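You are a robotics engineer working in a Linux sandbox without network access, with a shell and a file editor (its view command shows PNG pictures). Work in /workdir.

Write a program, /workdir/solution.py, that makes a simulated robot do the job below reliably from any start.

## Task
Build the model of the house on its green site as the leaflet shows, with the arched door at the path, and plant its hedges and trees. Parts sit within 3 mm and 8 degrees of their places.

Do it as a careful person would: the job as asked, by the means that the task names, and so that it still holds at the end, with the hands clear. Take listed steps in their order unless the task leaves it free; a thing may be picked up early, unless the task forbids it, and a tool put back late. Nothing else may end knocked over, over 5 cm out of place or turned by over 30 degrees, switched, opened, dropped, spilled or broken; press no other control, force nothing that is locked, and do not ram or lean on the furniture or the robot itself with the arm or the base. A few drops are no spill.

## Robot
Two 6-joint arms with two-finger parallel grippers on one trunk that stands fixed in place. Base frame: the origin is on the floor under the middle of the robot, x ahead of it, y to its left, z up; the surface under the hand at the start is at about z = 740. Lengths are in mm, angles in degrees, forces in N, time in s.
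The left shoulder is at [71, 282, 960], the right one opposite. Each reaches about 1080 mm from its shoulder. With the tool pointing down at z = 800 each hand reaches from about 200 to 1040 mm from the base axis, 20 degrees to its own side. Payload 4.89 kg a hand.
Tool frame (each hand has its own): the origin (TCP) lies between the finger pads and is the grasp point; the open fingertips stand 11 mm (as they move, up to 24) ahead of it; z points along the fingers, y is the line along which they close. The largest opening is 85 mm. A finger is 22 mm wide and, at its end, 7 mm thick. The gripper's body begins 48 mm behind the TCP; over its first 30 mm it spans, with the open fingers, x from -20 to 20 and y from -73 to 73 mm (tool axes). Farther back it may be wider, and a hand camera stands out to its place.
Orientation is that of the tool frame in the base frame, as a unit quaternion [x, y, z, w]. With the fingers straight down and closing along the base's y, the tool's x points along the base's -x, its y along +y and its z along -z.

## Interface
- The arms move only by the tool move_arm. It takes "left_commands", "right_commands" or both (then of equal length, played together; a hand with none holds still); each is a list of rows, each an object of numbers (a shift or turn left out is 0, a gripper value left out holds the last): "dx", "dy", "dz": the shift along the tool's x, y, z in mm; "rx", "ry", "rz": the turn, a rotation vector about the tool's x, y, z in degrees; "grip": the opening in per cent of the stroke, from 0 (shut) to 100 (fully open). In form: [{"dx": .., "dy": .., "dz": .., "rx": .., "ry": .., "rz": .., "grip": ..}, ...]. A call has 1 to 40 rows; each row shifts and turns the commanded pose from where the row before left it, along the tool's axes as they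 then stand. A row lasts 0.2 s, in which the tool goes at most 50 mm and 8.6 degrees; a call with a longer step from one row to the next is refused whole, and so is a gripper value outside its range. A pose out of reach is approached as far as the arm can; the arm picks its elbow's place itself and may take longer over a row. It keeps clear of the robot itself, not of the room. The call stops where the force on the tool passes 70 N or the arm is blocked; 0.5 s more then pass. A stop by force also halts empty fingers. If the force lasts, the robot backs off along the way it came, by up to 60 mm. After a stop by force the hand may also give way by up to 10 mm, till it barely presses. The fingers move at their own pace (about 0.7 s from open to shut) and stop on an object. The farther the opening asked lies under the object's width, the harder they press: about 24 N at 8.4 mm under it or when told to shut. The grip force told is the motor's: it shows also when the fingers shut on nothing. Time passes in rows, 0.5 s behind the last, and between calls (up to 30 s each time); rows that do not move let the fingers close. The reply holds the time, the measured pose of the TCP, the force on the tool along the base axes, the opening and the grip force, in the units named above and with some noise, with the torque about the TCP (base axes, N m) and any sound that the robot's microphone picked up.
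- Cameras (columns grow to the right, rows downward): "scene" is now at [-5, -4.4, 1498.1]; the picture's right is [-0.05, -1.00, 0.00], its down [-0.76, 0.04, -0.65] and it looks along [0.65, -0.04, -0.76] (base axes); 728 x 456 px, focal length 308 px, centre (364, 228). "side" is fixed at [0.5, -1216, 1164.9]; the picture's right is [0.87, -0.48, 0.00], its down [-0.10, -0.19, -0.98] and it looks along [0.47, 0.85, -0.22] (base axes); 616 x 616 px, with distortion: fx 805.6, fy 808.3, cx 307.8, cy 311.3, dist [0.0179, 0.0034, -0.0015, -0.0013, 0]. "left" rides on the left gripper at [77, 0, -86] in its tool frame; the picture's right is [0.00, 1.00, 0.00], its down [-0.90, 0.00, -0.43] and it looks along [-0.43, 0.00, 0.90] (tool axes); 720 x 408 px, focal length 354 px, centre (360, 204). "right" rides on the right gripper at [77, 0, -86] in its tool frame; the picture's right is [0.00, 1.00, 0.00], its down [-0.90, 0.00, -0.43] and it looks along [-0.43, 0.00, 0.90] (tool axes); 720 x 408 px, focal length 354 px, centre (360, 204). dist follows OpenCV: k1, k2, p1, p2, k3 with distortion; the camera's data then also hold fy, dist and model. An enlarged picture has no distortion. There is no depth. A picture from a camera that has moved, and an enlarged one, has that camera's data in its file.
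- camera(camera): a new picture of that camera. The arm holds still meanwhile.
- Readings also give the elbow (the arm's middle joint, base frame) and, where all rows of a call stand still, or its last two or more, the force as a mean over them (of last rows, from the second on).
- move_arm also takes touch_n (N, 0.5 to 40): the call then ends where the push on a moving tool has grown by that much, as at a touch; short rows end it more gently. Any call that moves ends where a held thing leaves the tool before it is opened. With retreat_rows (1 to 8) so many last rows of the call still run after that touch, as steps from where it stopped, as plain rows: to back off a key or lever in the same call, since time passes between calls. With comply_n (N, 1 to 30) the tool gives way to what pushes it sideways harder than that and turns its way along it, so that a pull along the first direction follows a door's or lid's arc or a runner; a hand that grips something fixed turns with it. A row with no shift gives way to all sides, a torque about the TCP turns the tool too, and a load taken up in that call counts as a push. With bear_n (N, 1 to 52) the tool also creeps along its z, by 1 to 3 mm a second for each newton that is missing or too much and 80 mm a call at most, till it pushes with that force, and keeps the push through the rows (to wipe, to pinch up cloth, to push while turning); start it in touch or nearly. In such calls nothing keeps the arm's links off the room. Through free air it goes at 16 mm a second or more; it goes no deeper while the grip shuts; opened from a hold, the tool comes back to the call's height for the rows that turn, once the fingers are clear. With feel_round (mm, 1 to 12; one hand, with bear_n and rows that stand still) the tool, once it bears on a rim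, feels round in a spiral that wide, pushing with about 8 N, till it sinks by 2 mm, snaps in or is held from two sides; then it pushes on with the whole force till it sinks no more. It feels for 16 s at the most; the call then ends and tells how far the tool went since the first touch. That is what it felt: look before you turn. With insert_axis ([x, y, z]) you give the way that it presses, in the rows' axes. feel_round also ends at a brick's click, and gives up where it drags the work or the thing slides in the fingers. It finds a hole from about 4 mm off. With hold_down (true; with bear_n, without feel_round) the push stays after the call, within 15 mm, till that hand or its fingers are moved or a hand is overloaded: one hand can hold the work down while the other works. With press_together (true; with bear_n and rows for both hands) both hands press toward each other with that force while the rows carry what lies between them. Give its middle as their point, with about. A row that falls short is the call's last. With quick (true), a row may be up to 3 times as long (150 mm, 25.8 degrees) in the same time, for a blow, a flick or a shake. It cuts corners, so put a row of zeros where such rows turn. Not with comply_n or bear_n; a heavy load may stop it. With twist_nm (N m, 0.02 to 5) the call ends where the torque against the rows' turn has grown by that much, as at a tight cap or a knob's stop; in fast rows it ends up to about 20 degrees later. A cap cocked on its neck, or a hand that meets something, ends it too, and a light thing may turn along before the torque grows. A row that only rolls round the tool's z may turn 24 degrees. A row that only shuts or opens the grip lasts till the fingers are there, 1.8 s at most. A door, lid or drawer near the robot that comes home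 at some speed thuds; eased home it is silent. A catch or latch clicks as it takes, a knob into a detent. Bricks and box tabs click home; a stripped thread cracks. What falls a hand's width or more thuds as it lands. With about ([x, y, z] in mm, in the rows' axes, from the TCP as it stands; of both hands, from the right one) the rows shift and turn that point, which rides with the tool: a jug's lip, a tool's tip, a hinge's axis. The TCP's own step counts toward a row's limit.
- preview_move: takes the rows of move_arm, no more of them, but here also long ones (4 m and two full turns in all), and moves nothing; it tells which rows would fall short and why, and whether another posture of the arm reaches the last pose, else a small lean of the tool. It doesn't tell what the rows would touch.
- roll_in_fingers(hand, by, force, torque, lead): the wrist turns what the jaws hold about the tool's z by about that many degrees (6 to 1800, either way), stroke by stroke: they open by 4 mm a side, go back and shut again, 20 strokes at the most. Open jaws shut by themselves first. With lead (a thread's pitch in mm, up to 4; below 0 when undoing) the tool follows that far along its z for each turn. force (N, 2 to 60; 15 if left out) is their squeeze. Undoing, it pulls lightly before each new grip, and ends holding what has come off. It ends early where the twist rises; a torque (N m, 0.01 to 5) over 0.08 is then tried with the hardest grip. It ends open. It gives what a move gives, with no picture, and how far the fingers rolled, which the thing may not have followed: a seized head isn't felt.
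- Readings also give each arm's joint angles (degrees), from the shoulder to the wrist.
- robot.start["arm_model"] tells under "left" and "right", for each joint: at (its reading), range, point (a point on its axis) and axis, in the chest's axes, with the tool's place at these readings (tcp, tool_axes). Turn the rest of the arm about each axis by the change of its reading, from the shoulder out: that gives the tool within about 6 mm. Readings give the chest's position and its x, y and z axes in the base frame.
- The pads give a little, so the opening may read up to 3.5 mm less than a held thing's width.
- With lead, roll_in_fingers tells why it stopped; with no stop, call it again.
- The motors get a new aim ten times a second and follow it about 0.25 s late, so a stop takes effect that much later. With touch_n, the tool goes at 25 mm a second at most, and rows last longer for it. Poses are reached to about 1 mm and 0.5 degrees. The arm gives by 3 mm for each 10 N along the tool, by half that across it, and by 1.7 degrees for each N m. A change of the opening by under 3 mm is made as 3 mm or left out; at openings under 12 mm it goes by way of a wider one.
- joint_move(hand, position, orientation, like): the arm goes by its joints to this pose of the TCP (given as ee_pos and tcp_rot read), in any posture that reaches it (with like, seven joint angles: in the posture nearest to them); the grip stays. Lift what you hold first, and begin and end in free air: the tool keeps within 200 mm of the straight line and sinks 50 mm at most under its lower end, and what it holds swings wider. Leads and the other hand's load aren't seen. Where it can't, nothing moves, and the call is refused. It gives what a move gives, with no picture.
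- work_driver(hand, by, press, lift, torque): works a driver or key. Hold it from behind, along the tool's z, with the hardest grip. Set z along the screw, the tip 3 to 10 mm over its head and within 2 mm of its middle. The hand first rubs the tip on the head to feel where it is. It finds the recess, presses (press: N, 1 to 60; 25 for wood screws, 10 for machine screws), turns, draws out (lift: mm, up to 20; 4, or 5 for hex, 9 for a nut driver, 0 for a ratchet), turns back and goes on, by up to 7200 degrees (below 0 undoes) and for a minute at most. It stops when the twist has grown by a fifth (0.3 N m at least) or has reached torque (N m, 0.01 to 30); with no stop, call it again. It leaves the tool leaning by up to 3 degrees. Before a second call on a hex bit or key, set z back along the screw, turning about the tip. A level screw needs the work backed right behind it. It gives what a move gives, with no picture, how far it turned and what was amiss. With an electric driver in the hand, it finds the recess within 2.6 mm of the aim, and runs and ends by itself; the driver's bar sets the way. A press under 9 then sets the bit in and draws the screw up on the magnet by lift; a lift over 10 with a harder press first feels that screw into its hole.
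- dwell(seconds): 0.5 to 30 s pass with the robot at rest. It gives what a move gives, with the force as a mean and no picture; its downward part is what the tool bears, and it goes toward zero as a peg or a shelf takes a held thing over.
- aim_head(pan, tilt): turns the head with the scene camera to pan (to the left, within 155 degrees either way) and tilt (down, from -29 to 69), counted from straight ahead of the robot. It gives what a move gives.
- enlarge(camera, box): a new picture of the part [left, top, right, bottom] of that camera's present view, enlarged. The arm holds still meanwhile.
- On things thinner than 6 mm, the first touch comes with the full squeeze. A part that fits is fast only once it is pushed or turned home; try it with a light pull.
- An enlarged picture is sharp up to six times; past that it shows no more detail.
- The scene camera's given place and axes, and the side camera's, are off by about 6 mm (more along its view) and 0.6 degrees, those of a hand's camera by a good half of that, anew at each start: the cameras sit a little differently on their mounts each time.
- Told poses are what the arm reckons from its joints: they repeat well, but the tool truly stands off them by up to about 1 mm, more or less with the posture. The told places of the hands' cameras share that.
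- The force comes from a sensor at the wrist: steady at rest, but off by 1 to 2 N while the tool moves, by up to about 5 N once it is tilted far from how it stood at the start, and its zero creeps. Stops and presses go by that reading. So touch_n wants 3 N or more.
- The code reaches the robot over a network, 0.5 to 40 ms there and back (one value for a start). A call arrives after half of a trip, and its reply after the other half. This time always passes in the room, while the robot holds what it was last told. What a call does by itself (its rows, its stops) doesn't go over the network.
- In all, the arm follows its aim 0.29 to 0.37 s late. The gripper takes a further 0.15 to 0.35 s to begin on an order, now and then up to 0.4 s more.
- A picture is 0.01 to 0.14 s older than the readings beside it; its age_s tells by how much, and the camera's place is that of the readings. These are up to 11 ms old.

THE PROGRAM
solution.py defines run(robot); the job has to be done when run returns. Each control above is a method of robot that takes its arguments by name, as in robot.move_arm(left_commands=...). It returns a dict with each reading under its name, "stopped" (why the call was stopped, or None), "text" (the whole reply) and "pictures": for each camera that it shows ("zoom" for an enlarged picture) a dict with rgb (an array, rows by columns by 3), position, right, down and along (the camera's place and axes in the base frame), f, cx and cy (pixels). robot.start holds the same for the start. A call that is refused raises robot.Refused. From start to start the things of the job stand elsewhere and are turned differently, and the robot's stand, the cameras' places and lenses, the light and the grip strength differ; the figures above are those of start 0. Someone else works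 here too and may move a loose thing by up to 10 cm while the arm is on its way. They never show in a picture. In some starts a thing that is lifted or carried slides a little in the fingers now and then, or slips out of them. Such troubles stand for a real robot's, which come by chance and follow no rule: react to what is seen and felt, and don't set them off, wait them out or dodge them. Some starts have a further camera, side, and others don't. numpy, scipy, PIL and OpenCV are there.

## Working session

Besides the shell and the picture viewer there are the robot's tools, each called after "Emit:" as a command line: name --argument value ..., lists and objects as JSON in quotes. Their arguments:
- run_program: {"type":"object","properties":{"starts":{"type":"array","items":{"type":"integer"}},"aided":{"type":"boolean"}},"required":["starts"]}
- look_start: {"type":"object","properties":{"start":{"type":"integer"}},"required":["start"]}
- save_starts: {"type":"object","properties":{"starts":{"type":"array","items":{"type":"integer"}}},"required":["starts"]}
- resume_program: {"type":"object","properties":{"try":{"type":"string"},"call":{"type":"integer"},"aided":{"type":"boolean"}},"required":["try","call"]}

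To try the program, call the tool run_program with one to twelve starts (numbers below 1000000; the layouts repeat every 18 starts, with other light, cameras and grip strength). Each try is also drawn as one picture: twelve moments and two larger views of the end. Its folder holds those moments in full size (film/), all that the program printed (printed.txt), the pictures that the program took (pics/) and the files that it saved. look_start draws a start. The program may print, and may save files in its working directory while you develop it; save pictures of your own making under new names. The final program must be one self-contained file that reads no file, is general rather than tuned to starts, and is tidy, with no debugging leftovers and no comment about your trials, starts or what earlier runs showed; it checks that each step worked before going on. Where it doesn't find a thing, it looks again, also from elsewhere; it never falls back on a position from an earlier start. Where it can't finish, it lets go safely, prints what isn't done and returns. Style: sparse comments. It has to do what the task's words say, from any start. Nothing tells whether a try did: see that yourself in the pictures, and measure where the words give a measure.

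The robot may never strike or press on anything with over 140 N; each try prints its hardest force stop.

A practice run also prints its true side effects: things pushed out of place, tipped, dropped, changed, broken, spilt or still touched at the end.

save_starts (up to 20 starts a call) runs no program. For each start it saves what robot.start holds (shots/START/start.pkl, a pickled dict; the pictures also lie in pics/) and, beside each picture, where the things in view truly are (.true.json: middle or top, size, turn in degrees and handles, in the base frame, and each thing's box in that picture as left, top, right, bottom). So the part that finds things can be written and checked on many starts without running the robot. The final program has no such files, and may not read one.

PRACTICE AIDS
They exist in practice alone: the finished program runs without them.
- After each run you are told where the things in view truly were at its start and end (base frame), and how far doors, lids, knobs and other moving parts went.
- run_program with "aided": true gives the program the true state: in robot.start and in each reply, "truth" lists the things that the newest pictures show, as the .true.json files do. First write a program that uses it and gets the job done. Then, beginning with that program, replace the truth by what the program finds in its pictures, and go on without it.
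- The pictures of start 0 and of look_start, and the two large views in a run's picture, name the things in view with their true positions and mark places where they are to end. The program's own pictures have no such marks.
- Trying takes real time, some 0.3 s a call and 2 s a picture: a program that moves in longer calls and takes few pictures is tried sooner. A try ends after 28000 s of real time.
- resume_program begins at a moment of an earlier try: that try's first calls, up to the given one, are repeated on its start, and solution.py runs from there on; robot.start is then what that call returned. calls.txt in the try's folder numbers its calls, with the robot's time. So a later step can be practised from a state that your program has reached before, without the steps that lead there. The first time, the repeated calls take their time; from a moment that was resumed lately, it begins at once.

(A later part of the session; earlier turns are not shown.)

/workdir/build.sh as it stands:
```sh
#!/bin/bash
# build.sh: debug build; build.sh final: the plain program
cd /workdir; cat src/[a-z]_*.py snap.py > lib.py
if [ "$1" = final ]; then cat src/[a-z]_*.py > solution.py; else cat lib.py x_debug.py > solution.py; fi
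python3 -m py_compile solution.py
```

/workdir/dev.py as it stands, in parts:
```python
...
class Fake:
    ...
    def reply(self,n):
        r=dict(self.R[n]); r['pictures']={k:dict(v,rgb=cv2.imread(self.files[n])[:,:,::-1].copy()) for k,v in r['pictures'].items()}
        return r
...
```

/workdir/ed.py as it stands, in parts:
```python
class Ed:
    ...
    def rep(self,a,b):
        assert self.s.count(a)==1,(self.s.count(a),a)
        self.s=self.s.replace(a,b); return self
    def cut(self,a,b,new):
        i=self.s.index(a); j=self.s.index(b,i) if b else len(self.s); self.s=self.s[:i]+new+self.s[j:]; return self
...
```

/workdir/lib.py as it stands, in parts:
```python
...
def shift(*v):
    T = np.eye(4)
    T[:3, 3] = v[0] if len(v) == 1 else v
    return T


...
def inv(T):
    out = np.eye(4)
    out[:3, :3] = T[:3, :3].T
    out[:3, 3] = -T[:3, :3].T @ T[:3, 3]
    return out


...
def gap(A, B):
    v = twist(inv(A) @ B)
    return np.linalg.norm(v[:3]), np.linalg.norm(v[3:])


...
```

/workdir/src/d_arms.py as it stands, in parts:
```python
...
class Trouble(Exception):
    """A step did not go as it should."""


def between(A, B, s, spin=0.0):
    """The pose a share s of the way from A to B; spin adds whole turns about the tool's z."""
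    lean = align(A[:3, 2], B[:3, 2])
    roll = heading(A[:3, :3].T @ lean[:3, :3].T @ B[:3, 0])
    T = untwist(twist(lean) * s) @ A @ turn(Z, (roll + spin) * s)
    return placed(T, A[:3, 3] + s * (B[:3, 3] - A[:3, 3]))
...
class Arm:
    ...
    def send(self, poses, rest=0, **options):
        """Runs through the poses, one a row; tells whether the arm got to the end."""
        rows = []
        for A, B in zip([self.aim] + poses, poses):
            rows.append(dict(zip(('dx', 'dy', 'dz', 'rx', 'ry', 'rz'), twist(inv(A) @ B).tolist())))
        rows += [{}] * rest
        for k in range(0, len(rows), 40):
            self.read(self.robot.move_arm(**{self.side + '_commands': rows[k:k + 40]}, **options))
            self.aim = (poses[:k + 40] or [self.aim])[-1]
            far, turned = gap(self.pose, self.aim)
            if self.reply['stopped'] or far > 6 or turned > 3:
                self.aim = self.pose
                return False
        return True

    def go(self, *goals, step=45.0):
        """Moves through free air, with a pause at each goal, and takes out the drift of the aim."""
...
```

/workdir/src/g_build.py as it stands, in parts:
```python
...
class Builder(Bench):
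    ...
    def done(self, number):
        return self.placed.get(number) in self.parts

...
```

```bash
cd /workdir; cat src/f_bench.py src/g_build.py
```

```text
# ---------------------------------------------------------------- the bench: what is where

TABLE_HEIGHT = 740
SURE = 0.7


class Bench:
    """The robot's picture of the table, and its ways to bring that up to date."""

    def __init__(self, robot):
        self.robot = robot
        self.arms = [Arm(robot, 'left'), Arm(robot, 'right')]
        self.head = Eye(robot)
        self.eyes = {arm: Eye(robot, arm) for arm in self.arms}
        self.site = Part(SITE, np.eye(4))
        self.tray = Body(tray_shape(), parent=self.site)
        self.table = Body(Shape().solid(corners((-450, 550), (-900, 900), (TABLE - 30, TABLE))), parent=self.site)
        self.easel = Part(EASEL, np.eye(4))
        self.parts, self.mistakes = [], []

    def at(self, *point):
        return apply(self.site.T, point)

    def things(self, but=None):
        return [body for body in (self.site, self.tray, self.table, self.easel, *self.parts) if body is not but]

    def covers(self):
        return [body for arm in self.arms for body in arm.bodies(3.0)]

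    def other(self, arm):
        return self.arms[arm is self.arms[0]]

    def travel(self, arm, goal):
        """Takes the hand and its load to a pose, no higher than it must to pass over everything."""
        shapes = [(gripper(round(arm.width)), np.eye(4))]
        if arm.load:
            shapes.append((arm.load.shape, inv(arm.hold)))
        bodies, low = self.things(arm.load), min(arm.aim[2, 3], goal[2, 3])
        for top in low + np.arange(0, 330, 15):
            A, B = (shift(0, 0, max(0, top - T[2, 3])) @ T for T in (arm.aim, goal))
            try:
                poses = [A] + arm.way(A, arm.joints, B, 20)[0]
            except Trouble:
                continue
            need = min(16, 3 + gap(A, B)[0] / 3 + gap(A, B)[1])
            if all(clearance(shape, T @ offset, bodies, need) >= need for T in poses for shape, offset in shapes):
                return arm.go(A, B, goal, step=35 if arm.load else 45)
        raise Trouble('no free way')

    def park(self, arm):
        """Takes a hand to the side, from where its camera watches the site."""
        if gap(arm.aim, arm.home)[0] > 5:
            self.travel(arm, arm.home)
        if arm.width < 80 and not arm.load:
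            arm.grip(85)

    def register(self, views):
        """Lines the pictures up with the site."""
        for view, (scale, reaches) in itertools.product(views, ((1.0, (4, 2.5)), (2.6, (2.5,)))):
            small = view.near(view.ground(view.size / 2, self.at(0, 0, 0)[2]), scale)
            fit([(small, self.site), (small, self.tray)], {view.slack: view.play}, self.things(), reaches)
        return views

    def views_of(self, point, width, arm=None, own=True):
        """Close pictures of a point from the head, from the parked hand and from the working hand."""
        covers, views = self.covers(), []
        for eye in [self.head] + [self.eyes[a] for a in self.arms if a is not arm]:
            if eye.view.inside(eye.view.project(point), 10):
                views.append(eye.closeup(point, width, covers))
        if arm and own:
            views.append(self.eyes[arm].whole(covers))
        return self.register(views)

    def find_site(self):
        pan, tilt_down = self.robot.start['head pan, tilt']
        for aside in (0, 25, -25):
            if aside:
                self.robot.aim_head(pan=pan + aside, tilt=tilt_down)
            view = self.head.whole(self.covers())
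            poses = search(view, SITE, [-Z], [TABLE_HEIGHT + BOARD - TABLE], (), lambda p: np.hypot(*p.T[:2]) < 1200, 6)
            for _, site in settled(SITE, poses, [view], (), (20, 20, 3, 0.5, 0.5, 5))[:2]:
                near = self.head.closeup(site.middle, 560, view.covers)
                match, site = settled(SITE, [site.T] + turned_round(SITE, site.T), [near], (), (20, 20, 3, 0.5, 0.5, 5))[0]
                if match.quality > SURE:
                    self.site.T = placed(turn(Z, heading(site.T[:3, 0])), site.T[:3, 3])
                    return near
        raise Trouble('the site is not to be seen')

    def find_easel(self):
        view = self.head.closeup(self.at(170, 0, 80), 900, self.covers())
        poses = search(view, EASEL, [-Z], [self.at(0, 0, TABLE)[2]], (), lambda p: apply(inv(self.site.T), p)[:, 0] > 90, 5)
        guess = self.site.T @ shift(100, 0, TABLE)
        poses += [slide(view, Body(EASEL.shape, guess @ turn(Z, a)), 120) for a in range(-15, 16, 5)]
        match, easel = settled(EASEL, poses, [view], [self.site], (30, 30, 1, 0.5, 0.5, 8))[0]
        self.easel.T = easel.T if match.edges > 0.6 else guess

    def calibrate(self):
        """Finds the site, and how each camera truly sits, from views of the site from many sides."""
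        for arm in self.arms:
            arm.go(shift(0, 0, max(0, arm.home[2, 3] - arm.aim[2, 3])) @ arm.aim, arm.home)
        views = [self.find_site()]
        self.find_easel()
        for arm in self.arms:
            for yaw, pitch in ((-90, 32), (-20, 48), (-20, 12), (60, 25)):
                poses = (looking_at(self.site.middle, 310, (s * yaw - 50 + 50 * s) * arm.outward, pitch) for s in np.linspace(1, 0, 11))
                pose = next((T for T in poses if arm.reaches(T) and clearance(gripper(85), T, self.things(), 20) >= 20), None)
                if pose is not None:
                    self.travel(arm, pose)
                    views.append(self.eyes[arm].whole(self.covers()))
            arm.home = looking_at(self.at(-20, 0, 40), 620, -72 * arm.outward, 58)
            self.park(arm)
        for view in views:
            view.slack.T = self.site.T @ inv(slide(view, self.site, 35)) @ view.slack.T
            view.slack.anchor, told = None, view.slack.anchor
            fit([(view.near(self.site.middle, 0.6), self.site)], {view.slack: (10, 10, 15, 2, 2, 2)}, (), (6, 4, 2.5))
            fit([(view, self.site)], {view.slack: (10, 10, 15, 2, 2, 2)}, (), (4, 2.5))
            view.slack.anchor = told
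        views = [view for view in views if Match(self.site, [view]).edges > 0.6]
        free = {self.site: (20, 20, 20, 0.02, 0.02, 3), **{view.slack: view.play / 2 for view in views}}
        free.update({view.mount: (4, 4, 6, 0.5, 0.5, 0.5) for view in views})
        fit([(view, self.site) for view in views], free, (), (2.5, 2.5))
        for eye in (self.head, *self.eyes.values()):
            tones = []
            for view in (view for view in views if view.mount is eye.mount):
                uv, paints = view.skin(self.site)
                tones.append(view.sample(view.tones, uv[paints == 'white']))
            if not tones:
                raise Trouble('a camera does not show the site')
            eye.mount.white = np.median(np.vstack(tones), 0)[:2]
        views = [self.head.closeup(self.at(-115, y, 0), 620, self.covers()) for y in (290, 0, -310)]
        fit([(view, body) for view in views for body in (self.site, self.tray)], {self.head.mount: (4, 4, 6, 0.5, 0.5, 0.5)}, self.things(), (5, 3, 2.5))

    def slots(self, kind):
        """The poses of a kind in the stands and racks."""
        if kind.foot:
            spots = [(x, y, -19, a) for x, y, length in STANDS if length == kind.foot[0] for a in (-90, 90)[:3 - kind.order]]
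        else:
            spots = [(x, y, -18.2, 0) for x, y in (COLUMN_HOLES if kind is COLUMN else RACK_HOLES)] * (not kind.order)
        return [self.site.T @ shift(x, y, z) @ turn(Z, a) for x, y, z, a in spots]

    def possible(self, part, others):
        """Whether a part could be there: clear of the other parts, and not a mistake made before."""
        others = [body for body in others if isinstance(body, Part) and body is not self.site]
        known = any(kind is part.kind and max(kind.miss(T, part.T)) < 10 for kind, T in self.mistakes)
        return not known and clearance(part.shape, part.T, others, 0) > -2.5

    def on_table(self, points):
        x, y, _ = apply(inv(self.site.T), points).T
        behind = apply(inv(self.easel.T), points)
        return (np.abs(x + 60) < 320) & (np.abs(y) < 640) & ((behind[:, 0] < 30) | (np.abs(behind[:, 1]) > 215))

    def look_for(self, kind, views, region, others, rests, count=1):
        """The best finds of a kind in the pictures."""
        tops = [part.T[2, 3] + 15.5 for part in self.parts if part.kind in (ROOF, CANOPY) and part.T[2, 3] > self.at(0, 0, 40)[2]]
        levels = sorted(tops)[::-1] + [self.at(0, 0, z)[2] for z in (0, TABLE, BOARD)]
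        levels = levels[:-2] + levels[-1:]
        poses = [T for view in views for T in search(view, kind, rests, levels, others, region, 5)]
        found = []
        for match, part in settled(kind, poses, views, others):
            if len(found) < count and match.quality > SURE - 0.1 and self.possible(part, others + found):
                match, part = settled(kind, [part.T] + turned_round(kind, part.T), views, others + found)[0]
                if match.quality > SURE and match.edges > SURE:
                    found.append(part)
        return found

    def missing(self, kind):
        return sum(step[0] is kind for step in LEAFLET) - sum(part.kind is kind for part in self.parts)

    def survey(self, hands):
        """Looks over the table: forgets the parts that are no longer where they were and finds those not known."""
        for arm in self.arms:
            self.park(arm)
        views = [self.head.closeup(self.at(-115, y, 0), 620, self.covers()) for y in (290, 0, -310)]
        for arm in self.arms if hands else ():
            for x, y in ((-130, 40), (-90, 320)):
                self.travel(arm, looking_at(self.at(x, y * arm.outward, BOARD), 400, 0, 20))
                views.append(self.eyes[arm].whole(self.covers()))
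            self.park(arm)
        self.register(views)
        for part in list(self.parts):
            match = settled(part.kind, [part.T], views, self.things(part), (1, 1, 1, 1, 1, 1))[0][0]
            if match.length > 40 and match.quality < SURE - 0.05:
                self.parts.remove(part)
        kinds = sorted({step[0] for step in LEAFLET}, key=lambda kind: -kind.shape.radius)
        slots = [Part(kind, T) for kind in kinds for T in self.slots(kind)]
        for x in sorted({round(part.T[0, 3]) for part in slots}):
            row = [pair for part in slots if round(part.T[0, 3]) == x and self.missing(part.kind)
                   for pair in settled(part.kind, [part.T], views, self.things(), (0.5, 0.5, 0.3, 1, 1, 0.3))]
            for match, part in sorted(row, key=lambda pair: -pair[0].quality):
                if match.quality > SURE + 0.05 and self.missing(part.kind) and self.possible(part, self.parts):
                    self.parts.append(part)
        for usual, kind in itertools.product((True, False), kinds):
            if self.missing(kind):
                rests = kind.rests[:1 if kind.order else 2] if usual else kind.rests
                self.parts += self.look_for(kind, views, self.on_table, self.things(), rests, self.missing(kind))

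    def inspect(self, part, arm):
        """Measures a loose part from close by, and follows it if it has been moved."""
        kind, others, middle = part.kind, self.things(part), part.middle
        views = self.views_of(middle, 330, arm)
        poses = [part.T, slide(views[-1], part, 14, others)] + turned_round(kind, part.T)
        match, best = settled(kind, poses, views, others, (4, 4, 4, 5, 5, 5))[0]
        if match.quality < SURE + 0.08:
            near = self.look_for(kind, views, lambda p: np.hypot(*(p - middle).T[:2]) < 140, others, kind.rests)
            match, best = settled(kind, [p.T for p in [best] + near], views, others, (4, 4, 4, 5, 5, 5))[0]
        if match.quality < SURE - 0.03:
            self.parts.remove(part)
            self.mistakes.append((kind, part.T))
            raise Trouble('it is not where it was')
        part.T = kind.nearest(best.T, part.T)

    def measure(self, part, poses, frame, deviations, support, views):
        """Fits a part, and what it is to stand on, to close pictures; the first of the poses is the likeliest."""
        others, tried = self.things(part), []
        for T in poses:
            body = Body(part.shape, T)
            for scale, reaches in ((1.0, (3,)), (2.6, (4, 2.5))):
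                fit([(view.near(body.middle, scale), body) for view in views], {body: stiff(body, frame, deviations)}, others, reaches)
            tried.append((sharpness(body, views, others) - min(0.03, apart(part.shape, body.T, poses[0]) / 150), body.T))
        part.T = part.kind.nearest(max(tried, key=lambda pair: pair[0])[1], poses[0])
        free = {part: stiff(part, frame, deviations), **{view.slack: view.play for view in views}}
        if support is not self.site:
            free[support] = (1.5, 1.5, 0.7, 0.3, 0.3, 1)
        for reaches in ((4,), (2.5,)):
            pairs = [(view.near(part.middle, 2.6), body) for view in views for body in {part, self.site, support}]
            fit(pairs, free, self.things(), reaches)
        return Match(part, views, others)

    def measure_load(self, arm, support, hoped=()):
        """Finds out how the part sits in the fingers."""
        part = arm.load
        part.T = arm.pose @ inv(arm.hold)
        views = self.views_of(apply(part.T, Z * 15), 300, arm)
        rolls, deviations = ((0,), (3, 0.8, 3, 0.5, 3, 0.5)) if part.kind.order else ((-4, 0, 4), (3, 0.8, 3, 3, 3, 3))
        poses = [part.T, *hoped] + slipped(views, part, arm.pose, rolls, self.things(part))
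        if self.measure(part, poses, arm.pose, deviations, support, views).edges < 0.55:
            raise Trouble('the part in the hand is not made out')
        arm.hold = inv(part.T) @ arm.pose


# ---------------------------------------------------------------- building

class Builder(Bench):
    def __init__(self, robot):
        super().__init__(robot)
        self.placed = {}  # leaflet step: part

    def done(self, number):
        return self.placed.get(number) in self.parts

    def support(self, kind):
        return next((self.placed[n] for n, step in enumerate(LEAFLET) if step[0] is kind), self.site)

    def place(self, number, ideal=False):
        """Where the part of a step goes: on its support as that stands, or as that should stand."""
        kind, under, (x, y, z, yaw) = LEAFLET[number]
        base = self.support(under).T
        if under and ideal:
            base = self.place([step[0] for step in LEAFLET].index(under), True)
        return base @ shift(x, y, z - kind.depth) @ turn(Z, yaw)

    def plan(self, part, goal):
        bodies = self.things(part)
        eyes = {arm: [self.head.view.eye, apply(self.other(arm).home, CAMERA[:3, 3])] for arm in self.arms}

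        def unseen(arm, grip, T):
            T = shift(0, 0, 30) @ T
            covers, foot = bodies + [Body(gripper(grip.width, 3.0), T)], apply(T @ inv(grip.T), [Z * 10])
            return 2 * sum(hidden(foot, eye, covers)[0] for eye in eyes[arm]) ** 2
        return best_plan(self.arms, part.kind, part.T, goal, bodies, unseen)

    def pick(self, part, goal):
        """Takes the part up in a grip that suits the goal."""
        arm = None
        for _ in range(5):
            plan = self.plan(part, goal)
            if not plan:
                raise Trouble('no grip suits')
            above = plan.pick.T @ shift(0, 0, -STANDOFF)
            if plan.arm is arm and not moved and max(gap(arm.aim, above)) < 20:
                break
            arm = plan.arm
            self.park(self.other(arm))
            wide = 85 if clearance(gripper(85), above, self.things(), 6) >= 6 else plan.pick.opening
            if abs(arm.width - wide) > 3:
                arm.grip(wide)
            self.travel(arm, above)
            before = part.T
            self.inspect(part, arm)
            moved = max(part.kind.miss(before, part.T)) > 20
        else:
            raise Trouble('it does not keep still')
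        arm.grip(plan.pick.opening)
        self.travel(arm, above)
        if arm.feel(plan.pick.T, 6):
            if gap(arm.pose, plan.pick.T)[0] > 4:
                arm.go(above)
                raise Trouble('the fingers met something')
            arm.go(shift(0, 0, 1) @ arm.pose)
        arm.grip(0)
        if not -5 < arm.width - plan.grip.width < 2.5:
            arm.grip(plan.pick.opening)
            arm.go(above)
            raise Trouble('the grip missed')
        arm.load, arm.hold, arm.held = part, plan.grip.T, arm.width
        arm.send(line(arm.aim, shift(0, 0, 30) @ arm.aim, 5), 1)
        self.check_grip(arm)
        return plan

    def check_grip(self, arm):
        if arm.width < arm.held - 2.5:
            self.parts.remove(arm.load)
            arm.load = None
            raise Trouble('it slipped out')

    def headroom(self, part, goal, support):
        """How high over its place the part is clear of everything."""
        bodies = [body for body in self.things(part) if body is not support]
        tight = [z for z in range(120) if clearance(part.shape, shift(0, 0, z) @ goal, bodies, 2.5) < 2.5]
        return max(tight + [part.kind.depth])

    def ease_in(self, arm, goal, headroom):
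        """Sets a square foot in corner first, so that the rim of its socket lines it up."""
        kind, bodies = arm.load.kind, self.things(arm.load)
        length, width = kind.foot
        between_walls = headroom > 30
        pitch = 2 if between_walls else np.degrees(np.arcsin(8 / length))
        roll = np.degrees(np.arctan(1.3 / width))
        if between_walls:
            stages = [(-4, -0.3, -2.2, pitch, roll), (1.6, -0.3, -2.2, pitch, roll), (2.2, -0.3, 1.3, pitch, roll),
                      (3.5, 0, 0.9, pitch, 0), (5.5, 0, 0.25, 0, 0)]
        else:
            stages = [(-4, -3, -2.2, pitch, roll), (1.6, -3, -2.2, pitch, roll), (2.2, -3, 1.3, pitch, roll),
                      (4.8, -3, 0.9, pitch, 0), (4.8, 1.3, 0.25, pitch, 0), (5.5, 0.9, 0.25, 0, 0)]

        def merit(choice):
            poses = [goal @ corner_first(kind, *choice, *stage) for stage in stages]
            hand = min(clearance(gripper(round(arm.width) + 2), T @ arm.hold, bodies, 4) for T in poses[1:5])
            outward = (apply(goal, Y * choice[1]) - goal[:3, 3]) @ unit(goal[:3, 3] - self.site.T[:3, 3])
            return 10 * all(arm.reaches(T @ arm.hold) for T in poses) + hand + outward + choice[0] * arm.hold[0, 3] / 50
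        end, side = max(itertools.product((-1, 1), repeat=2), key=merit)
        poses = [corner_first(kind, end, side, *stage) for stage in stages]
        if between_walls:
            top = headroom - 2 - kind.depth
            entry = [(-5, -2.5, 4), (3, -2.5, 4), (3, 1.5, 4), (9, 1.3, 0), (16, 0, 0)]
            poses[:0] = [shift(0, 0, top) @ corner_first(kind, end, side, deep, along, 0, lean, 0) for deep, along, lean in entry]
        for pose in poses:
            T = goal @ pose @ arm.hold
            if not arm.send(line(arm.aim, T, 4, 1.5) + [T], touch_n=14):
                return False
        return True

    def drop_in(self, arm, goal):
        """Lowers a chamfered foot into its hole, trying round about where it stands on the rim."""
        depth = arm.load.kind.depth
        ring = [r * np.array([np.cos(t), np.sin(t), 0]) for r, n in ((0, 1), (1.7, 4)) for t in np.arange(n) * 2 * np.pi / n]
        for offset in ring:
            T = shift(offset) @ goal @ arm.hold
            arm.send(line(arm.aim, placed(arm.aim, np.r_[arm.aim[:2, 3], T[2, 3] + depth + 3]), 6))
            arm.send(line(arm.aim, shift(0, 0, depth + 3) @ T, 6, 2), 2)
            arm.feel(shift(0, 0, 1) @ T, 7, 2)
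            self.check_grip(arm)
            if arm.pose[2, 3] - T[2, 3] < depth - 3:
                return True
        return False

    def deliver(self, plan, place, support, ideal):
        """Sets the held part in at a place and lets go once it is seen to be home."""
        arm, part = plan.arm, plan.arm.load
        kind, facing_way = part.kind, plan.place.T @ inv(plan.grip.T)
        for _ in range(4):
            headroom = self.headroom(part, place(), support)
            for _ in range(3):
                hover = shift(0, 0, headroom + 16) @ kind.nearest(place(), facing_way)
                self.travel(arm, hover @ arm.hold)
                self.check_grip(arm)
                self.measure_load(arm, support)
                if max(kind.miss(part.T, hover)) < 5:
                    break
            goal, final = (kind.nearest(T, facing_way) for T in (place(), ideal))
            if self.ease_in(arm, goal, headroom) if kind.foot else self.drop_in(arm, goal):
                arm.feel(shift(0, 0, -1.5) @ placed(final, np.r_[final[:2, 3], goal[2, 3]]) @ arm.hold, 8, 1.5)
                self.check_grip(arm)
                self.measure_load(arm, support, [goal])
                if self.stray(part, place()) < 2.2:
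                    break
            arm.send(line(arm.aim, shift(0, 0, headroom + 16) @ arm.aim, 5))
            self.check_grip(arm)
        else:
            raise Trouble('it does not go in')
        self.release(arm, plan.place.opening)

    def stray(self, part, goal):
        """How far the part's foot is above or below its place."""
        foot = part.shape.hull[part.shape.hull[:, 2] == 0]
        return np.abs(apply(inv(goal) @ part.T, foot)[:, 2]).max()

    def release(self, arm, opening):
        arm.grip(opening)
        arm.load = None
        arm.send(line(arm.aim, arm.aim @ shift(0, 0, -STANDOFF), 8), 1)

    def carry_out(self, number):
        kind, under, _ = LEAFLET[number]
        support, ideal = self.support(under), self.place(number, True)
        for hands in (False, True, None):
            loose_ones = [part for part in self.parts if part.kind is kind and part not in self.placed.values()]
            if loose_ones:
                break
            if hands is None:
                raise Trouble('it is not to be seen')
            self.survey(hands)
        part = min(loose_ones, key=lambda part: np.linalg.norm(part.middle - ideal[:3, 3]))
        plan = self.pick(part, ideal)
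        self.deliver(plan, lambda: self.place(number), support, ideal)
        views, poses = self.views_of(part.middle, 300, plan.arm), [kind.nearest(self.place(number), part.T), part.T]
        match = self.measure(part, poses, part.T, (1.5, 1.5, 1, 2, 2, 2), support, views)
        far, turned = kind.miss(part.T, ideal)
        if match.quality < SURE - 0.1 or far > 2.6 or turned > 6:
            raise Trouble('it does not sit right')
        part.T = kind.nearest(part.T, ideal)
        self.placed[number] = part

    def assemble(self):
        tries = Counter()
        while todo := [number for number in range(len(LEAFLET)) if not self.done(number)]:
            tries[todo[0]] += 1
            try:
                self.carry_out(todo[0])
            except Trouble as trouble:
                print(f'{LEAFLET[todo[0]][0].name}: {trouble}')
                if tries[todo[0]] > 3 or any(arm.load for arm in self.arms):
                    raise
                self.survey(False)
        for arm in self.arms:
            self.park(arm)


def run(robot):
    builder = Builder(robot)
    try:
        builder.calibrate()
        builder.survey(True)
        builder.assemble()
    except Trouble as trouble:
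        print('Stopped:', trouble)
```

```bash
cd /workdir; cat snap.py x_debug.py dev.py lg.sh ed.py; ls runs
```

```text
import pickle, json, os, time, sys, traceback
np.set_printoptions(suppress=True, precision=1, linewidth=220)
def _named():
    g = globals(); out = {}
    for k, v in list(g.items()):
        if isinstance(v, type) and v.__module__ == Kind.__module__: out[k] = v
        if isinstance(v, Kind): out[k] = v; out[k + '.shape'] = v.shape
    return out
def snapshot(b, name):
    ids = {id(v): k for k, v in _named().items()}; ids[id(b.robot)] = 'robot'; ids[id(b.tray.shape)] = 'tray'
    class P(pickle.Pickler):
        def persistent_id(self, o):
            if isinstance(o, np.ndarray) and o.dtype == np.uint8 and o.ndim == 3: return ('rgb', o.shape)
            return ids.get(id(o))
    with open(name, 'wb') as f: P(f).dump(b)
def restore(name, robot):
    names = _named(); names['robot'] = robot; names['tray'] = tray_shape()
    class U(pickle.Unpickler):
        def persistent_load(self, k): return np.zeros(k[1], np.uint8) if isinstance(k, tuple) else names[k]
    return U(open(name, 'rb')).load()
def overlay(views, part, others, extra=()):
    ims = []
    for v in views:
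        im = (255 * (v.rgb[:, :, ::-1] / 255.) ** 0.8).astype(np.uint8)
        for b, good in [(part, (255, 255, 0))] + [(x, (255, 0, 255)) for x in extra]:
            p, uv, n, _ = v.outline(b, others, 6)
            if len(p):
                for q, o in zip(uv, np.abs(v.steps(uv, n, 3)[0]).min(1)):
                    cv2.circle(im, (int(q[0] * 8 - 4), int(q[1] * 8 - 4)), 9, good if o < 1.6 else (0, 0, 255), -1, cv2.LINE_AA, 3)
        ims.append(cv2.resize(im, (660, 400), interpolation=cv2.INTER_AREA))
    return np.hstack(ims)


os.makedirs('o', exist_ok=True)
LOG = open('log.txt', 'w')
def log(*a):
    print(f'[{Tap.n}]', *a, file=LOG, flush=True)
class Tap:
    n = 0
    truth = None
    def __init__(self, robot):
        self.robot, self.Refused = robot, robot.Refused
        self.start = robot.start
        self.out = open('replies.pkl', 'wb'); self.keep(robot.start)
    def keep(self, r):
        r = dict(r); r['pictures'] = {k: {a: b for a, b in v.items() if a != 'rgb'} for k, v in r.get('pictures', {}).items()}
        pickle.dump(r, self.out); self.out.flush()
    def __getattr__(self, name):
        def call(**k):
            r = getattr(self.robot, name)(**k); Tap.n += 1; self.keep(r)
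            if r.get('truth'): Tap.truth = r['truth']
            return r
        return call
def wrap(cls, name, after):
    f = getattr(cls, name)
    def g(self, *a, **k):
        t = time.process_time(); r = f(self, *a, **k); after(self, r, time.process_time() - t, *a, **k); return r
    setattr(cls, name, g)
def rel(T): return twist(inv(B.site.T) @ T)
NAMES = {'porch column': 'column', 'flat roof': 'roof'}
def true_miss(part):
    out = []
    for t in Tap.truth or []:
        if NAMES.get(t['name'], t['name']) == part.kind.name:
            out.append(np.r_[part.middle - t['centre'], t['tilt']])
    return min(out, key=lambda v: np.abs(v[:3]).sum()) if out else ''
def after_send(a, ok, t, poses, rest=0, **o):
    want = poses[-1] if poses else a.aim
    log('  send', a.side[0], len(poses), o.get('touch_n', ''), 'miss', a.pose[:3, 3] - want[:3, 3], twist(a.pose @ inv(want))[3:], 'F', a.force, 'T', np.round(np.array(a.reply[a.side + '_wrist_torque']) * 100).astype(int), 'w', a.width, '' if ok else 'STOP ' + str(a.reply['stopped']).split(':', 1)[-1][:60] + str(a.joints if not a.reply['stopped'] else ''))
wrap(Arm, 'send', after_send)
wrap(Arm, 'grip', lambda a, r, t, o: log('  grip', o, a.width, a.force, a.reply['stopped'] or ''))
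wrap(Bench, 'calibrate', lambda b, r, t: log('CAL', f'{t:.0f}s', twist(b.site.T).round(2).tolist(), 'easel', rel(b.easel.T), *[twist(e.mount.T) for e in (b.head, *b.eyes.values())]))
def after_survey(b, r, t, hands):
    log('SURVEY', f'{t:.0f}s', 'missing', [k.name for k in {s[0] for s in LEAFLET} if b.missing(k)])
    for p in b.parts:
        if p not in b.placed.values() and min([max(p.kind.miss(p.T, T)) for T in b.slots(p.kind)] + [9]) > 3: log('   ', p.kind.name, rel(p.T)[:3], 'tilt', round(angle(p.T[:3, 2], Z)), true_miss(p))
wrap(Bench, 'survey', after_survey)
wrap(Bench, 'inspect', lambda b, r, t, p, a: log(' inspect', f'{t:.0f}s', rel(p.T), true_miss(p)))
wrap(Builder, 'plan', lambda b, p, t, *a: log(' plan', f'{t:.0f}s', p and f'{p.arm.side} {p.cost:.1f} {apply(p.grip.T, Z * tip(p.grip.width))} pick {p.pick.cost:.1f} t{tilt(p.pick.T):.0f} o{p.pick.opening} place {p.place.cost:.1f} t{tilt(p.place.T):.0f}'))
wrap(Bench, 'measure', lambda b, m, t, p, poses, fr, dv, s, views: log(' measure', f'{m.edges:.2f}/{m.colours:.2f}', len(views), rel(p.T), rel(s.T) if s is not b.site else '', true_miss(p)))
_vo = Bench.views_of
def vo(self, *a, **k):
    global LAST
    LAST = _vo(self, *a, **k); return LAST
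Bench.views_of = vo
def drawn(name, part):
    f = getattr(Bench, name)
    def g(self, *a):
        if name != 'measure': snapshot(self, f'o/{Tap.n}_{name}.pkl')
        try: return f(self, *a)
        finally:
            if part: cv2.imwrite(f'o/{Tap.n}.jpg', overlay(LAST, a[0], self.things(), [self.site]))
    setattr(Bench, name, g)
drawn('measure', 1); drawn('inspect', 1); drawn('measure_load', 0); drawn('survey', 0)
_ml = Bench.measure_load
def ml(self, arm, *a):
    old = arm.hold; _ml(self, arm, *a); log(' in hand', twist(inv(arm.hold) @ old))
Bench.measure_load = ml
_co = Builder.carry_out
def co(self, number):
    log('STEP', number, LEAFLET[number][0].name); snapshot(self, f'o/{Tap.n}_step.pkl')
    try: _co(self, number)
    except Trouble as e:
        log('TROUBLE', e); raise
    log('DONE', number, np.array(LEAFLET[number][0].miss(self.placed[number].T, self.place(number, True))))
Builder.carry_out = co
_init = Builder.__init__
def init(self, robot):
    global B
    B = self; _init(self, robot)
Builder.__init__ = init
_run = run
def run(robot):
    t = time.time()
    try:
        if os.path.exists('/workdir/resume.txt'):
            global B
            name = open('/workdir/resume.txt').read().strip(); Tap.n = int(name.split('/')[-1].split('_')[0])
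            B = restore(name, Tap(robot)); B.assemble()
        else: _run(Tap(robot))
    except Exception:
        log(traceback.format_exc()); print(traceback.format_exc()[-600:])
    print(f'{time.time() - t:.0f}s real, cpu {time.process_time():.0f}, {Tap.n} calls, placed', len(B.placed))
import glob, json, pickle, time, sys
from lib import *
from tools import load
np.set_printoptions(suppress=True,precision=2,linewidth=200)
NAMES={'arched wall':ARCHED,'stone wall':STONE,'long slatted wall':LONG_SLATTED,'short white wall':SHORT_WHITE,'tall glazed wall':TALL_GLAZED,'short slatted wall':SHORT_SLATTED,'low glazed wall':LOW_GLAZED,'partition':PARTITION,'staircase':STAIRS,'porch column':COLUMN,'canopy floor':CANOPY,'flat roof':ROOF,'chimney':CHIMNEY,'hedge':HEDGE}
def folder(k): return sorted(glob.glob(f'runs/01[123]_start{k}'))[-1]+'/'
def truths(things):
    out=[]
    for t in things:
        if t['name'] not in NAMES: continue
        kind=NAMES[t['name']]; R=turn(Z,t['yaw']+(90 if kind in (STAIRS,CANOPY,ROOF) else 0))
        out.append((kind,placed(R,t['centre']-apply(R,kind.shape.middle)),t['tilt']))
    return out
def truth(k):
    out=truths(json.load(open(f'shots/{k}/pics/000_scene.true.json'))['things'])
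    return out, shift([T for kd,T,_ in out if kd is STONE][0][:3,3]-[20,242,-19])
def draw(view, bodies, others=(), gain=1.3, z=2):
    im = (255*(view.rgb[:,:,::-1]/255.)**(1/gain)).astype(np.uint8); im=cv2.resize(im,None,fx=z,fy=z,interpolation=cv2.INTER_CUBIC)
    for b in bodies:
        p,uv,n,_=view.outline(b,others,4)
        if not len(p): continue
        off,st=view.steps(uv,n,3)
        for q,o in zip(uv,np.abs(off).min(1)):
            cv2.circle(im,(int(q[0]*z*8-4),int(q[1]*z*8-4)),6*z,(255,255,0) if o<1.3 else (0,0,255),-1,cv2.LINE_AA,3)
    return im
def mosaic(ims,out,cols=2,w=720):
    ims=[cv2.resize(i,(w,int(w*0.6)),interpolation=cv2.INTER_AREA) for i in ims]
    while len(ims)%cols: ims.append(ims[0]*0)
    cv2.imwrite(out,np.vstack([np.hstack(ims[i:i+cols]) for i in range(0,len(ims),cols)]))
class Fake:
    def __init__(self,run,n):
        self.run,self.n,self.R=run,n,[]
        f=open(run+'/replies.pkl','rb')
        while True:
            try: self.R.append(pickle.load(f))
            except EOFError: break
        files=sorted((f for f in glob.glob(run+'/pics/*.png') if '/000_' not in f),key=lambda f:int(f.split('/')[-1].split('_')[0]))
        calls=[i for i,r in enumerate(self.R) if i and r['pictures']]
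        self.files=dict(zip(calls[::-1],files[::-1])); self.start=self.R[0]
    def reply(self,n):
        r=dict(self.R[n]); r['pictures']={k:dict(v,rgb=cv2.imread(self.files[n])[:,:,::-1].copy()) for k,v in r['pictures'].items()}
        return r
    def __getattr__(self,name):
        def call(**k):
            self.n+=1; return self.reply(self.n)
        return call
def state(run,n):
    run=glob.glob(f'runs/{run}*')[0]; return restore(glob.glob(f'{run}/o/{n}_*.pkl')[0],Fake(run,n))
#!/bin/bash
# lg.sh run from to
awk -v a=${2:-0} -v b=${3:-99999} '{n=substr($1,2)+0; if ($1 !~ /^\[[0-9]+\]$/) n=p; p=n; if (n>=a && n<=b) print}' runs/$1*/log.txt | sed 's/  */ /g; s/\[ /[/g; s/ \]/]/g' | cut -c1-${W:-150}
class Ed:
    def __init__(self,p): self.p='/workdir/'+p; self.s=open(self.p).read()
    def rep(self,a,b):
        assert self.s.count(a)==1,(self.s.count(a),a)
        self.s=self.s.replace(a,b); return self
    def cut(self,a,b,new):
        i=self.s.index(a); j=self.s.index(b,i) if b else len(self.s); self.s=self.s[:i]+new+self.s[j:]; return self
    def __enter__(self): return self
    def __exit__(self,t,*a):
        if t is None: open(self.p,'w').write(self.s)
002_start1
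003_start1
004_start1
005_start1
006_start1
007_start1
008_start1
009_start1
010_start1
011_start0
011_start9
012_start1
012_start2
012_start3
012_start4
012_start5
012_start6
012_start7
012_start8
013_start10
013_start11
013_start12
013_start13
013_start14
013_start15
013_start16
013_start17
014_start1
015_start1
015_start4
016_start1
016_start4
```

```bash
cd /workdir; ls -la --time-style=full-iso runs/016_start1/log.txt runs/016_start4/log.txt runs/016_start1/o/*survey* runs/016_start4/o/*survey*; grep -h "grip 0" runs/016_start4/log.txt | cut -c1-60; ./lg.sh 016_start4 320 400 | tail -12; ./lg.sh 016_start1 | tail -8; cat runs/016_start4/calls.txt | tail -4 | cut -c1-250
```

```text
-rw-r--r-- 1 agent agent  9091 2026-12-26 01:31:11.609666543 +0000 runs/016_start1/log.txt
-rw-r--r-- 1 agent agent 22513 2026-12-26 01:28:11.998796669 +0000 runs/016_start1/o/26_survey.pkl
-rw-r--r-- 1 agent agent 23526 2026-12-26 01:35:11.697420133 +0000 runs/016_start4/log.txt
-rw-r--r-- 1 agent agent 22519 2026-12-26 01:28:09.638010069 +0000 runs/016_start4/o/24_survey.pkl
[45]   grip 0 6.0 [-0.4 -0.5  0.4] 
[74]   grip 0 22.0 [ 0.1 -0.3  0.6] 
[100]   grip 0 6.0 [-0.1  0.1  0.5] 
[129]   grip 0 6.0 [-0.4 -0.1  1. ] 
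[158]   grip 0 6.0 [ 0.1 -0.5  0.4] 
[191]   grip 0 6.0 [-0.3 -0.2  0.6] 
[224]   grip 0 13.2 [-0.3 -0.3  0.8] 
[250]   grip 0 13.2 [-0.3 -0.1  0.2] 
[280]   grip 0 22.0 [ 0.3 -0.2  0.1] 
[307]   grip 0 6.0 [ 0.6 -0.3  0.1] 
[336]   grip 0 6.0 [ 0.2 -0.4  0.4] 
[327] plan 2s left 12.4 [0. 0. 27.] pick -0.3 t1 o16 place 5.5 t0
[328] grip 85 85.2 [0.2 -0.2 -0.7] 
[329] send l 9 miss [-0.4 0.1 -0.1] [-0.2 -0.1 0.3] F [0.4 -0.9 -0.3] T [13 3 1] w 85.2 
[332] inspect 1s [-65.6 242.1 -19.4 0.1 -0.2 -90.1] [0.2 1. -0.4 0.]
[332] plan 2s left 12.4 [0. 0. 27.] pick -0.3 t0 o16 place 5.5 t0
[333] grip 16 15.6 [0.2 -0.9 -0.4] 
[334] send l 3 miss [-0.7 -0.2 0.2] [0. -0.3 -0.] F [-0.2 -0.5 -0.4] T [6 -3 3] w 15.6 
[335] send l 16 6 miss [-0.4 0.1 -0.7] [0. -0.3 -0.] F [0.1 -0.5 -0.1] T [5 2 2] w 15.6 
[336] grip 0 6.0 [0.2 -0.4 0.4] 
[337] send l 6 miss [-0. 0. -0.9] [-0. 0.3 -0.] F [0.4 -0.8 -1.1] T [9 4 2] w 6.0 
[338] send l 17 miss [-8.2 126.6 15.4] [0.2 0.1 -0.2] F [0. 0. -0.2] T [-3 1 3] w 0.0 STOP the held thing left the tool; the commanded pose is now the
[338] TROUBLE stopped on the way
[127] plan 0s left 7.9 [0. 0. 39.] pick -0.3 t1 o16 place 0.5 t0
[128] grip 16 15.9 [-0.7 -0.5 -0.7] 
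[129] send l 3 miss [-0.1 0.3 -0.2] [-0.1 0.2 0.1] F [-0.2 -0.3 -0.1] T [5 -5 1] w 15.9 
[130] send l 15 6 miss [-0.1 0.1 0.4] [-0.2 -0.3 0.1] F [-0.3 0.1 0.4] T [0 -5 3] w 15.9 
[131] grip 0 5.9 [-0.9 0. 0.4] 
[132] send l 6 miss [-0.2 -0.1 0.3] [-0.2 -0.3 0.1] F [-0.6 0.3 -0.7] T [-4 -9 -1] w 5.9 
[133] send l 18 miss [101.2 216.6 55.1] [-0.2 -1.4 0.1] F [-0.5 0.3 0.] T [-3 -6 1] w 0.0 STOP the held thing left the tool; the commanded pose is now
[133] TROUBLE stopped on the way
335 540.9 s move_arm
336 542.3 s move_arm
337 544.3 s move_arm
338 546.8 s move_arm
```

```bash
cd /workdir; cat > t.py <<'EOF'
from ed import Ed
with Ed('src/d_arms.py') as e:
    e.rep('''    """A step did not go as it should."""
''','''    """A step did not go as it should."""


class Dropped(Trouble):
    def __init__(self, part):
        super().__init__('it slipped out of the fingers')
        self.part = part
''')
    e.rep('''            far, turned = gap(self.pose, self.aim)
            if self.reply['stopped'] or''','''            far, turned = gap(self.pose, self.aim)
            if self.load and (self.width < 2 or 'left the tool' in (self.reply['stopped'] or '')):
                part, self.load = self.load, None
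                part.T, self.aim = self.pose @ inv(self.hold), self.pose
                raise Dropped(part)
            if self.reply['stopped'] or''')
with Ed('src/g_build.py') as e:
    e.cut('    def check_grip','    def headroom','')
    e.s=''.join(l for l in e.s.splitlines(True) if 'check_grip' not in l)
    e.rep('''                if tries[todo[0]] > 3 or any(arm.load for arm in self.arms):
                    raise
''','''                if isinstance(trouble, Dropped):
                    self.parts.remove(trouble.part)
                    for arm in self.arms:
                        arm.go(shift(0, 0, 40) @ arm.aim) if arm.width < 2 else None
                if any(arm.load for arm in self.arms):
                    raise
                if tries[todo[0]] > 1:
                    self.skipped.add(todo[0])
''')
    e.rep("if not self.done(number)]","if not self.done(number) and number not in self.skipped]")
    e.rep("        self.placed = {}  # leaflet step: part\n","        self.placed = {}  # leaflet step: part\n        self.skipped = set()\n")
    e.rep("if step[0] is kind), self.site)","if step[0] is kind and n in self.placed), self.site)")
EOF
python3 t.py; ./build.sh
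```

```text
(no output)
```

Emit:
run_program --starts '[2,3,5,6]' --aided true

```text
start 2: the program ran to its end; ended at 793 s after 507 calls; force stops 0; side effects: hm chimney is still touched; picture: runs/017_start2/film.png
truly, at the start (base frame, mm): arched wall middle [763.0, 142.0, 788.0], turned -90.0 degrees; stone wall middle [720.0, 142.0, 788.0], turned -90.0 degrees; long slatted wall middle [677.0, 142.0, 782.0], turned -90.0 degrees; long slatted wall middle [634.0, 142.0, 782.0], turned -90.0 degrees; short white wall middle [763.0, 284.0, 788.0], turned -90.0 degrees; tall glazed wall middle [720.0, 284.0, 788.0], turned -90.0 degrees; short slatted wall middle [677.0, 284.0, 782.0], turned -90.0 degrees; low glazed wall middle [634.0, 284.0, 782.0], turned -90.0 degrees; partition middle [591.0, 284.0, 784.0], turned -90.0 degrees; staircase middle [511.0, 135.0, 779.0], turned -13.0 degrees; porch column middle [515.0, 306.0, 790.0], turned -90.0 degrees; porch column middle [515.0, 254.0, 790.0], turned -90.0 degrees; canopy floor middle [703.0, -372.0, 777.0], turned -90.0 degrees; flat roof middle [518.0, -392.0, 768.0], turned -176.0 degrees; chimney middle [587.0, 211.0, 774.0], turned 40.0 degrees; hedge middle [471.0, -31.0, 764.0], turned 95.0 degrees
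truly, at the end (base frame, mm): arched wall middle [649.0, -100.0, 799.0], turned -90.0 degrees; stone wall middle [751.0, -100.0, 799.0], turned -90.0 degrees; long slatted wall middle [751.0, -101.0, 862.0], turned -90.0 degrees; long slatted wall middle [648.0, -100.0, 862.0], turned -90.0 degrees; short white wall middle [700.0, -33.0, 799.0], turned 180.0 degrees; tall glazed wall middle [700.0, -167.0, 799.0], turned 0.0 degrees; short slatted wall middle [699.0, -33.0, 862.0], turned 180.0 degrees; low glazed wall middle [699.0, -168.0, 862.0], turned 0.0 degrees; partition middle [700.0, -118.0, 795.0], turned 0.0 degrees; staircase middle [700.0, -62.0, 795.0], turned -90.0 degrees; porch column middle [616.0, -40.0, 797.0], turned -90.0 degrees; porch column middle [616.0, -160.0, 797.0], turned -90.0 degrees; canopy floor middle [682.0, -101.0, 852.0], turned -90.0 degrees; flat roof middle [699.0, -101.0, 900.0], turned -90.0 degrees; chimney middle [727.0, -55.0, 934.0], turned 91.0 degrees; hedge middle [471.0, -31.0, 764.0], turned 95.0 degrees
chimney: it does not go in
Stopped: it does not go in
887s real, cpu 200, 507 calls, placed 14

start 3: the program ran to its end; ended at 1178 s after 636 calls; force stops 40, the hardest at 81 N; side effects: hm chimney is still touched; picture: runs/017_start3/film.png
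truly, at the start (base frame, mm): arched wall middle [813.0, 142.0, 788.0], turned -90.0 degrees; stone wall middle [770.0, 142.0, 788.0], turned -90.0 degrees; long slatted wall middle [727.0, 142.0, 782.0], turned -90.0 degrees; long slatted wall middle [684.0, 142.0, 782.0], turned -90.0 degrees; short white wall middle [813.0, 284.0, 788.0], turned -90.0 degrees; tall glazed wall middle [770.0, 284.0, 788.0], turned -90.0 degrees; short slatted wall middle [727.0, 284.0, 782.0], turned -90.0 degrees; low glazed wall middle [684.0, 284.0, 782.0], turned -90.0 degrees; partition middle [641.0, 284.0, 784.0], turned -90.0 degrees; staircase middle [545.0, 32.0, 779.0], turned 51.0 degrees; porch column middle [565.0, 306.0, 790.0], turned -90.0 degrees; porch column middle [565.0, 254.0, 790.0], turned -90.0 degrees; canopy floor middle [753.0, -372.0, 777.0], turned -90.0 degrees; flat roof middle [571.0, -380.0, 768.0], turned -161.0 degrees; chimney middle [652.0, 206.0, 774.0], turned -52.0 degrees; hedge middle [557.0, -77.0, 764.0], turned 81.0 degrees
truly, at the end (base frame, mm): arched wall middle [698.0, -100.0, 799.0], turned -90.0 degrees; stone wall middle [804.0, -101.0, 799.0], turned -90.0 degrees; long slatted wall middle [863.0, -100.0, 764.0], turned 91.0 degrees; long slatted wall middle [703.0, -98.0, 862.0], turned -92.0 degrees; short white wall middle [783.0, 284.0, 766.0], turned -90.0 degrees; tall glazed wall middle [750.0, -168.0, 799.0], turned 0.0 degrees; short slatted wall middle [756.0, -34.0, 862.0], turned 178.0 degrees; low glazed wall middle [750.0, -169.0, 862.0], turned -3.0 degrees; partition middle [750.0, -118.0, 795.0], turned 0.0 degrees; staircase middle [750.0, -62.0, 796.0], turned 90.0 degrees; porch column middle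 [666.0, -40.0, 797.0], turned -90.0 degrees; porch column middle [666.0, -160.0, 797.0], turned -15.0 degrees; canopy floor middle [736.0, -100.0, 853.0], turned -93.0 degrees; flat roof middle [785.0, -105.0, 901.0], turned -97.0 degrees; chimney middle [792.0, -57.0, 1054.0], turned 0.0 degrees; hedge middle [557.0, -77.0, 764.0], turned 81.0 degrees
staircase: it is not where it was
short white wall: it slipped out of the fingers
short white wall: it is not where it was
short slatted wall: it does not sit right
arched wall: no grip suits
roof: it does not sit right
roof: it does not sit right
chimney: it does not go in
Stopped: it does not go in
1407s real, cpu 415, 636 calls, placed 12

start 5: the program ran to its end; ended at 1159 s after 625 calls; force stops 0; side effects: none; picture: runs/017_start5/film.png
truly, at the start (base frame, mm): arched wall middle [763.0, 192.0, 788.0], turned -90.0 degrees; stone wall middle [720.0, 192.0, 788.0], turned -90.0 degrees; long slatted wall middle [677.0, 192.0, 782.0], turned -90.0 degrees; long slatted wall middle [634.0, 192.0, 782.0], turned -90.0 degrees; short white wall middle [763.0, 334.0, 788.0], turned -90.0 degrees; tall glazed wall middle [720.0, 334.0, 788.0], turned -90.0 degrees; short slatted wall middle [677.0, 334.0, 782.0], turned -90.0 degrees; low glazed wall middle [634.0, 334.0, 782.0], turned -90.0 degrees; partition middle [591.0, 334.0, 784.0], turned -90.0 degrees; staircase middle [542.0, 187.0, 779.0], turned 14.0 degrees; porch column middle [515.0, 356.0, 790.0], turned -90.0 degrees; porch column middle [515.0, 304.0, 790.0], turned -90.0 degrees; canopy floor middle [703.0, -322.0, 777.0], turned -90.0 degrees; flat roof middle [530.0, -322.0, 768.0], turned -90.0 degrees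; chimney middle [566.0, 270.0, 774.0], turned -109.0 degrees; hedge middle [455.0, 83.0, 763.0], turned -39.0 degrees
truly, at the end (base frame, mm): arched wall middle [649.0, -50.0, 799.0], turned -90.0 degrees; stone wall middle [751.0, -50.0, 799.0], turned -90.0 degrees; long slatted wall middle [751.0, -51.0, 862.0], turned 90.0 degrees; long slatted wall middle [649.0, -51.0, 862.0], turned -90.0 degrees; short white wall middle [701.0, 17.0, 799.0], turned 0.0 degrees; tall glazed wall middle [700.0, -117.0, 799.0], turned 180.0 degrees; short slatted wall middle [700.0, 16.0, 862.0], turned 180.0 degrees; low glazed wall middle [700.0, -117.0, 862.0], turned 180.0 degrees; partition middle [700.0, -68.0, 795.0], turned 0.0 degrees; staircase middle [700.0, -12.0, 795.0], turned -90.0 degrees; porch column middle [616.0, 10.0, 797.0], turned -90.0 degrees; porch column middle [616.0, -111.0, 797.0], turned -78.0 degrees; canopy floor middle [682.0, -51.0, 852.0], turned -90.0 degrees; flat roof middle [700.0, -50.0, 900.0], turned -90.0 degrees; chimney middle [728.0, -4.0, 913.0], turned 0.0 degrees; hedge middle [573.0, 25.0, 780.0], turned -90.0 degrees
round tree: no free way
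arched wall: it is not to be seen
staircase: no grip suits
short white wall: no grip suits
round tree: no free way
round tree: no free way
round tree: no free way
hedge: it is not where it was
hedge: it is not where it was
1423s real, cpu 588, 625 calls, placed 17

start 6: the program ran to its end; ended at 980 s after 590 calls; force stops 0; side effects: hm tree1 is still touched; picture: runs/017_start6/film.png
truly, at the start (base frame, mm): arched wall middle [763.0, 142.0, 788.0], turned -90.0 degrees; stone wall middle [720.0, 142.0, 788.0], turned -90.0 degrees; long slatted wall middle [677.0, 142.0, 782.0], turned -90.0 degrees; long slatted wall middle [634.0, 142.0, 782.0], turned -90.0 degrees; short white wall middle [763.0, 284.0, 788.0], turned -90.0 degrees; tall glazed wall middle [720.0, 284.0, 788.0], turned -90.0 degrees; short slatted wall middle [677.0, 284.0, 782.0], turned -90.0 degrees; low glazed wall middle [634.0, 284.0, 782.0], turned -90.0 degrees; partition middle [591.0, 284.0, 784.0], turned -90.0 degrees; staircase middle [504.0, 134.0, 779.0], turned -90.0 degrees; porch column middle [515.0, 306.0, 790.0], turned -90.0 degrees; porch column middle [515.0, 254.0, 790.0], turned -90.0 degrees; canopy floor middle [703.0, -372.0, 777.0], turned -90.0 degrees; flat roof middle [536.0, -393.0, 768.0], turned 80.0 degrees; chimney middle [565.0, 185.0, 774.0], turned -90.0 degrees; hedge middle [449.0, -6.0, 761.0], turned 150.0 degrees
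truly, at the end (base frame, mm): arched wall middle [649.0, -100.0, 799.0], turned -90.0 degrees; stone wall middle [751.0, -100.0, 799.0], turned -90.0 degrees; long slatted wall middle [751.0, -101.0, 862.0], turned -90.0 degrees; long slatted wall middle [648.0, -101.0, 862.0], turned -90.0 degrees; short white wall middle [700.0, -33.0, 799.0], turned 0.0 degrees; tall glazed wall middle [700.0, -167.0, 799.0], turned 0.0 degrees; short slatted wall middle [699.0, -34.0, 862.0], turned 180.0 degrees; low glazed wall middle [699.0, -168.0, 862.0], turned 0.0 degrees; partition middle [700.0, -118.0, 795.0], turned 0.0 degrees; staircase middle [700.0, -62.0, 795.0], turned -90.0 degrees; porch column middle [616.0, -40.0, 797.0], turned -87.0 degrees; porch column middle [616.0, -160.0, 797.0], turned -90.0 degrees; canopy floor middle [682.0, -101.0, 852.0], turned -90.0 degrees; flat roof middle [699.0, -101.0, 900.0], turned -90.0 degrees; chimney middle [727.0, -55.0, 913.0], turned 1.0 degrees; hedge middle [447.0, -6.0, 761.0], turned 149.0 degrees
canopy floor: it slipped out of the fingers
cypress: it slipped out of the fingers
arched wall: no grip suits
round tree: it is not where it was
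round tree: it is not where it was
round tree: no free way
Stopped: no free way
1109s real, cpu 312, 590 calls, placed 16
```

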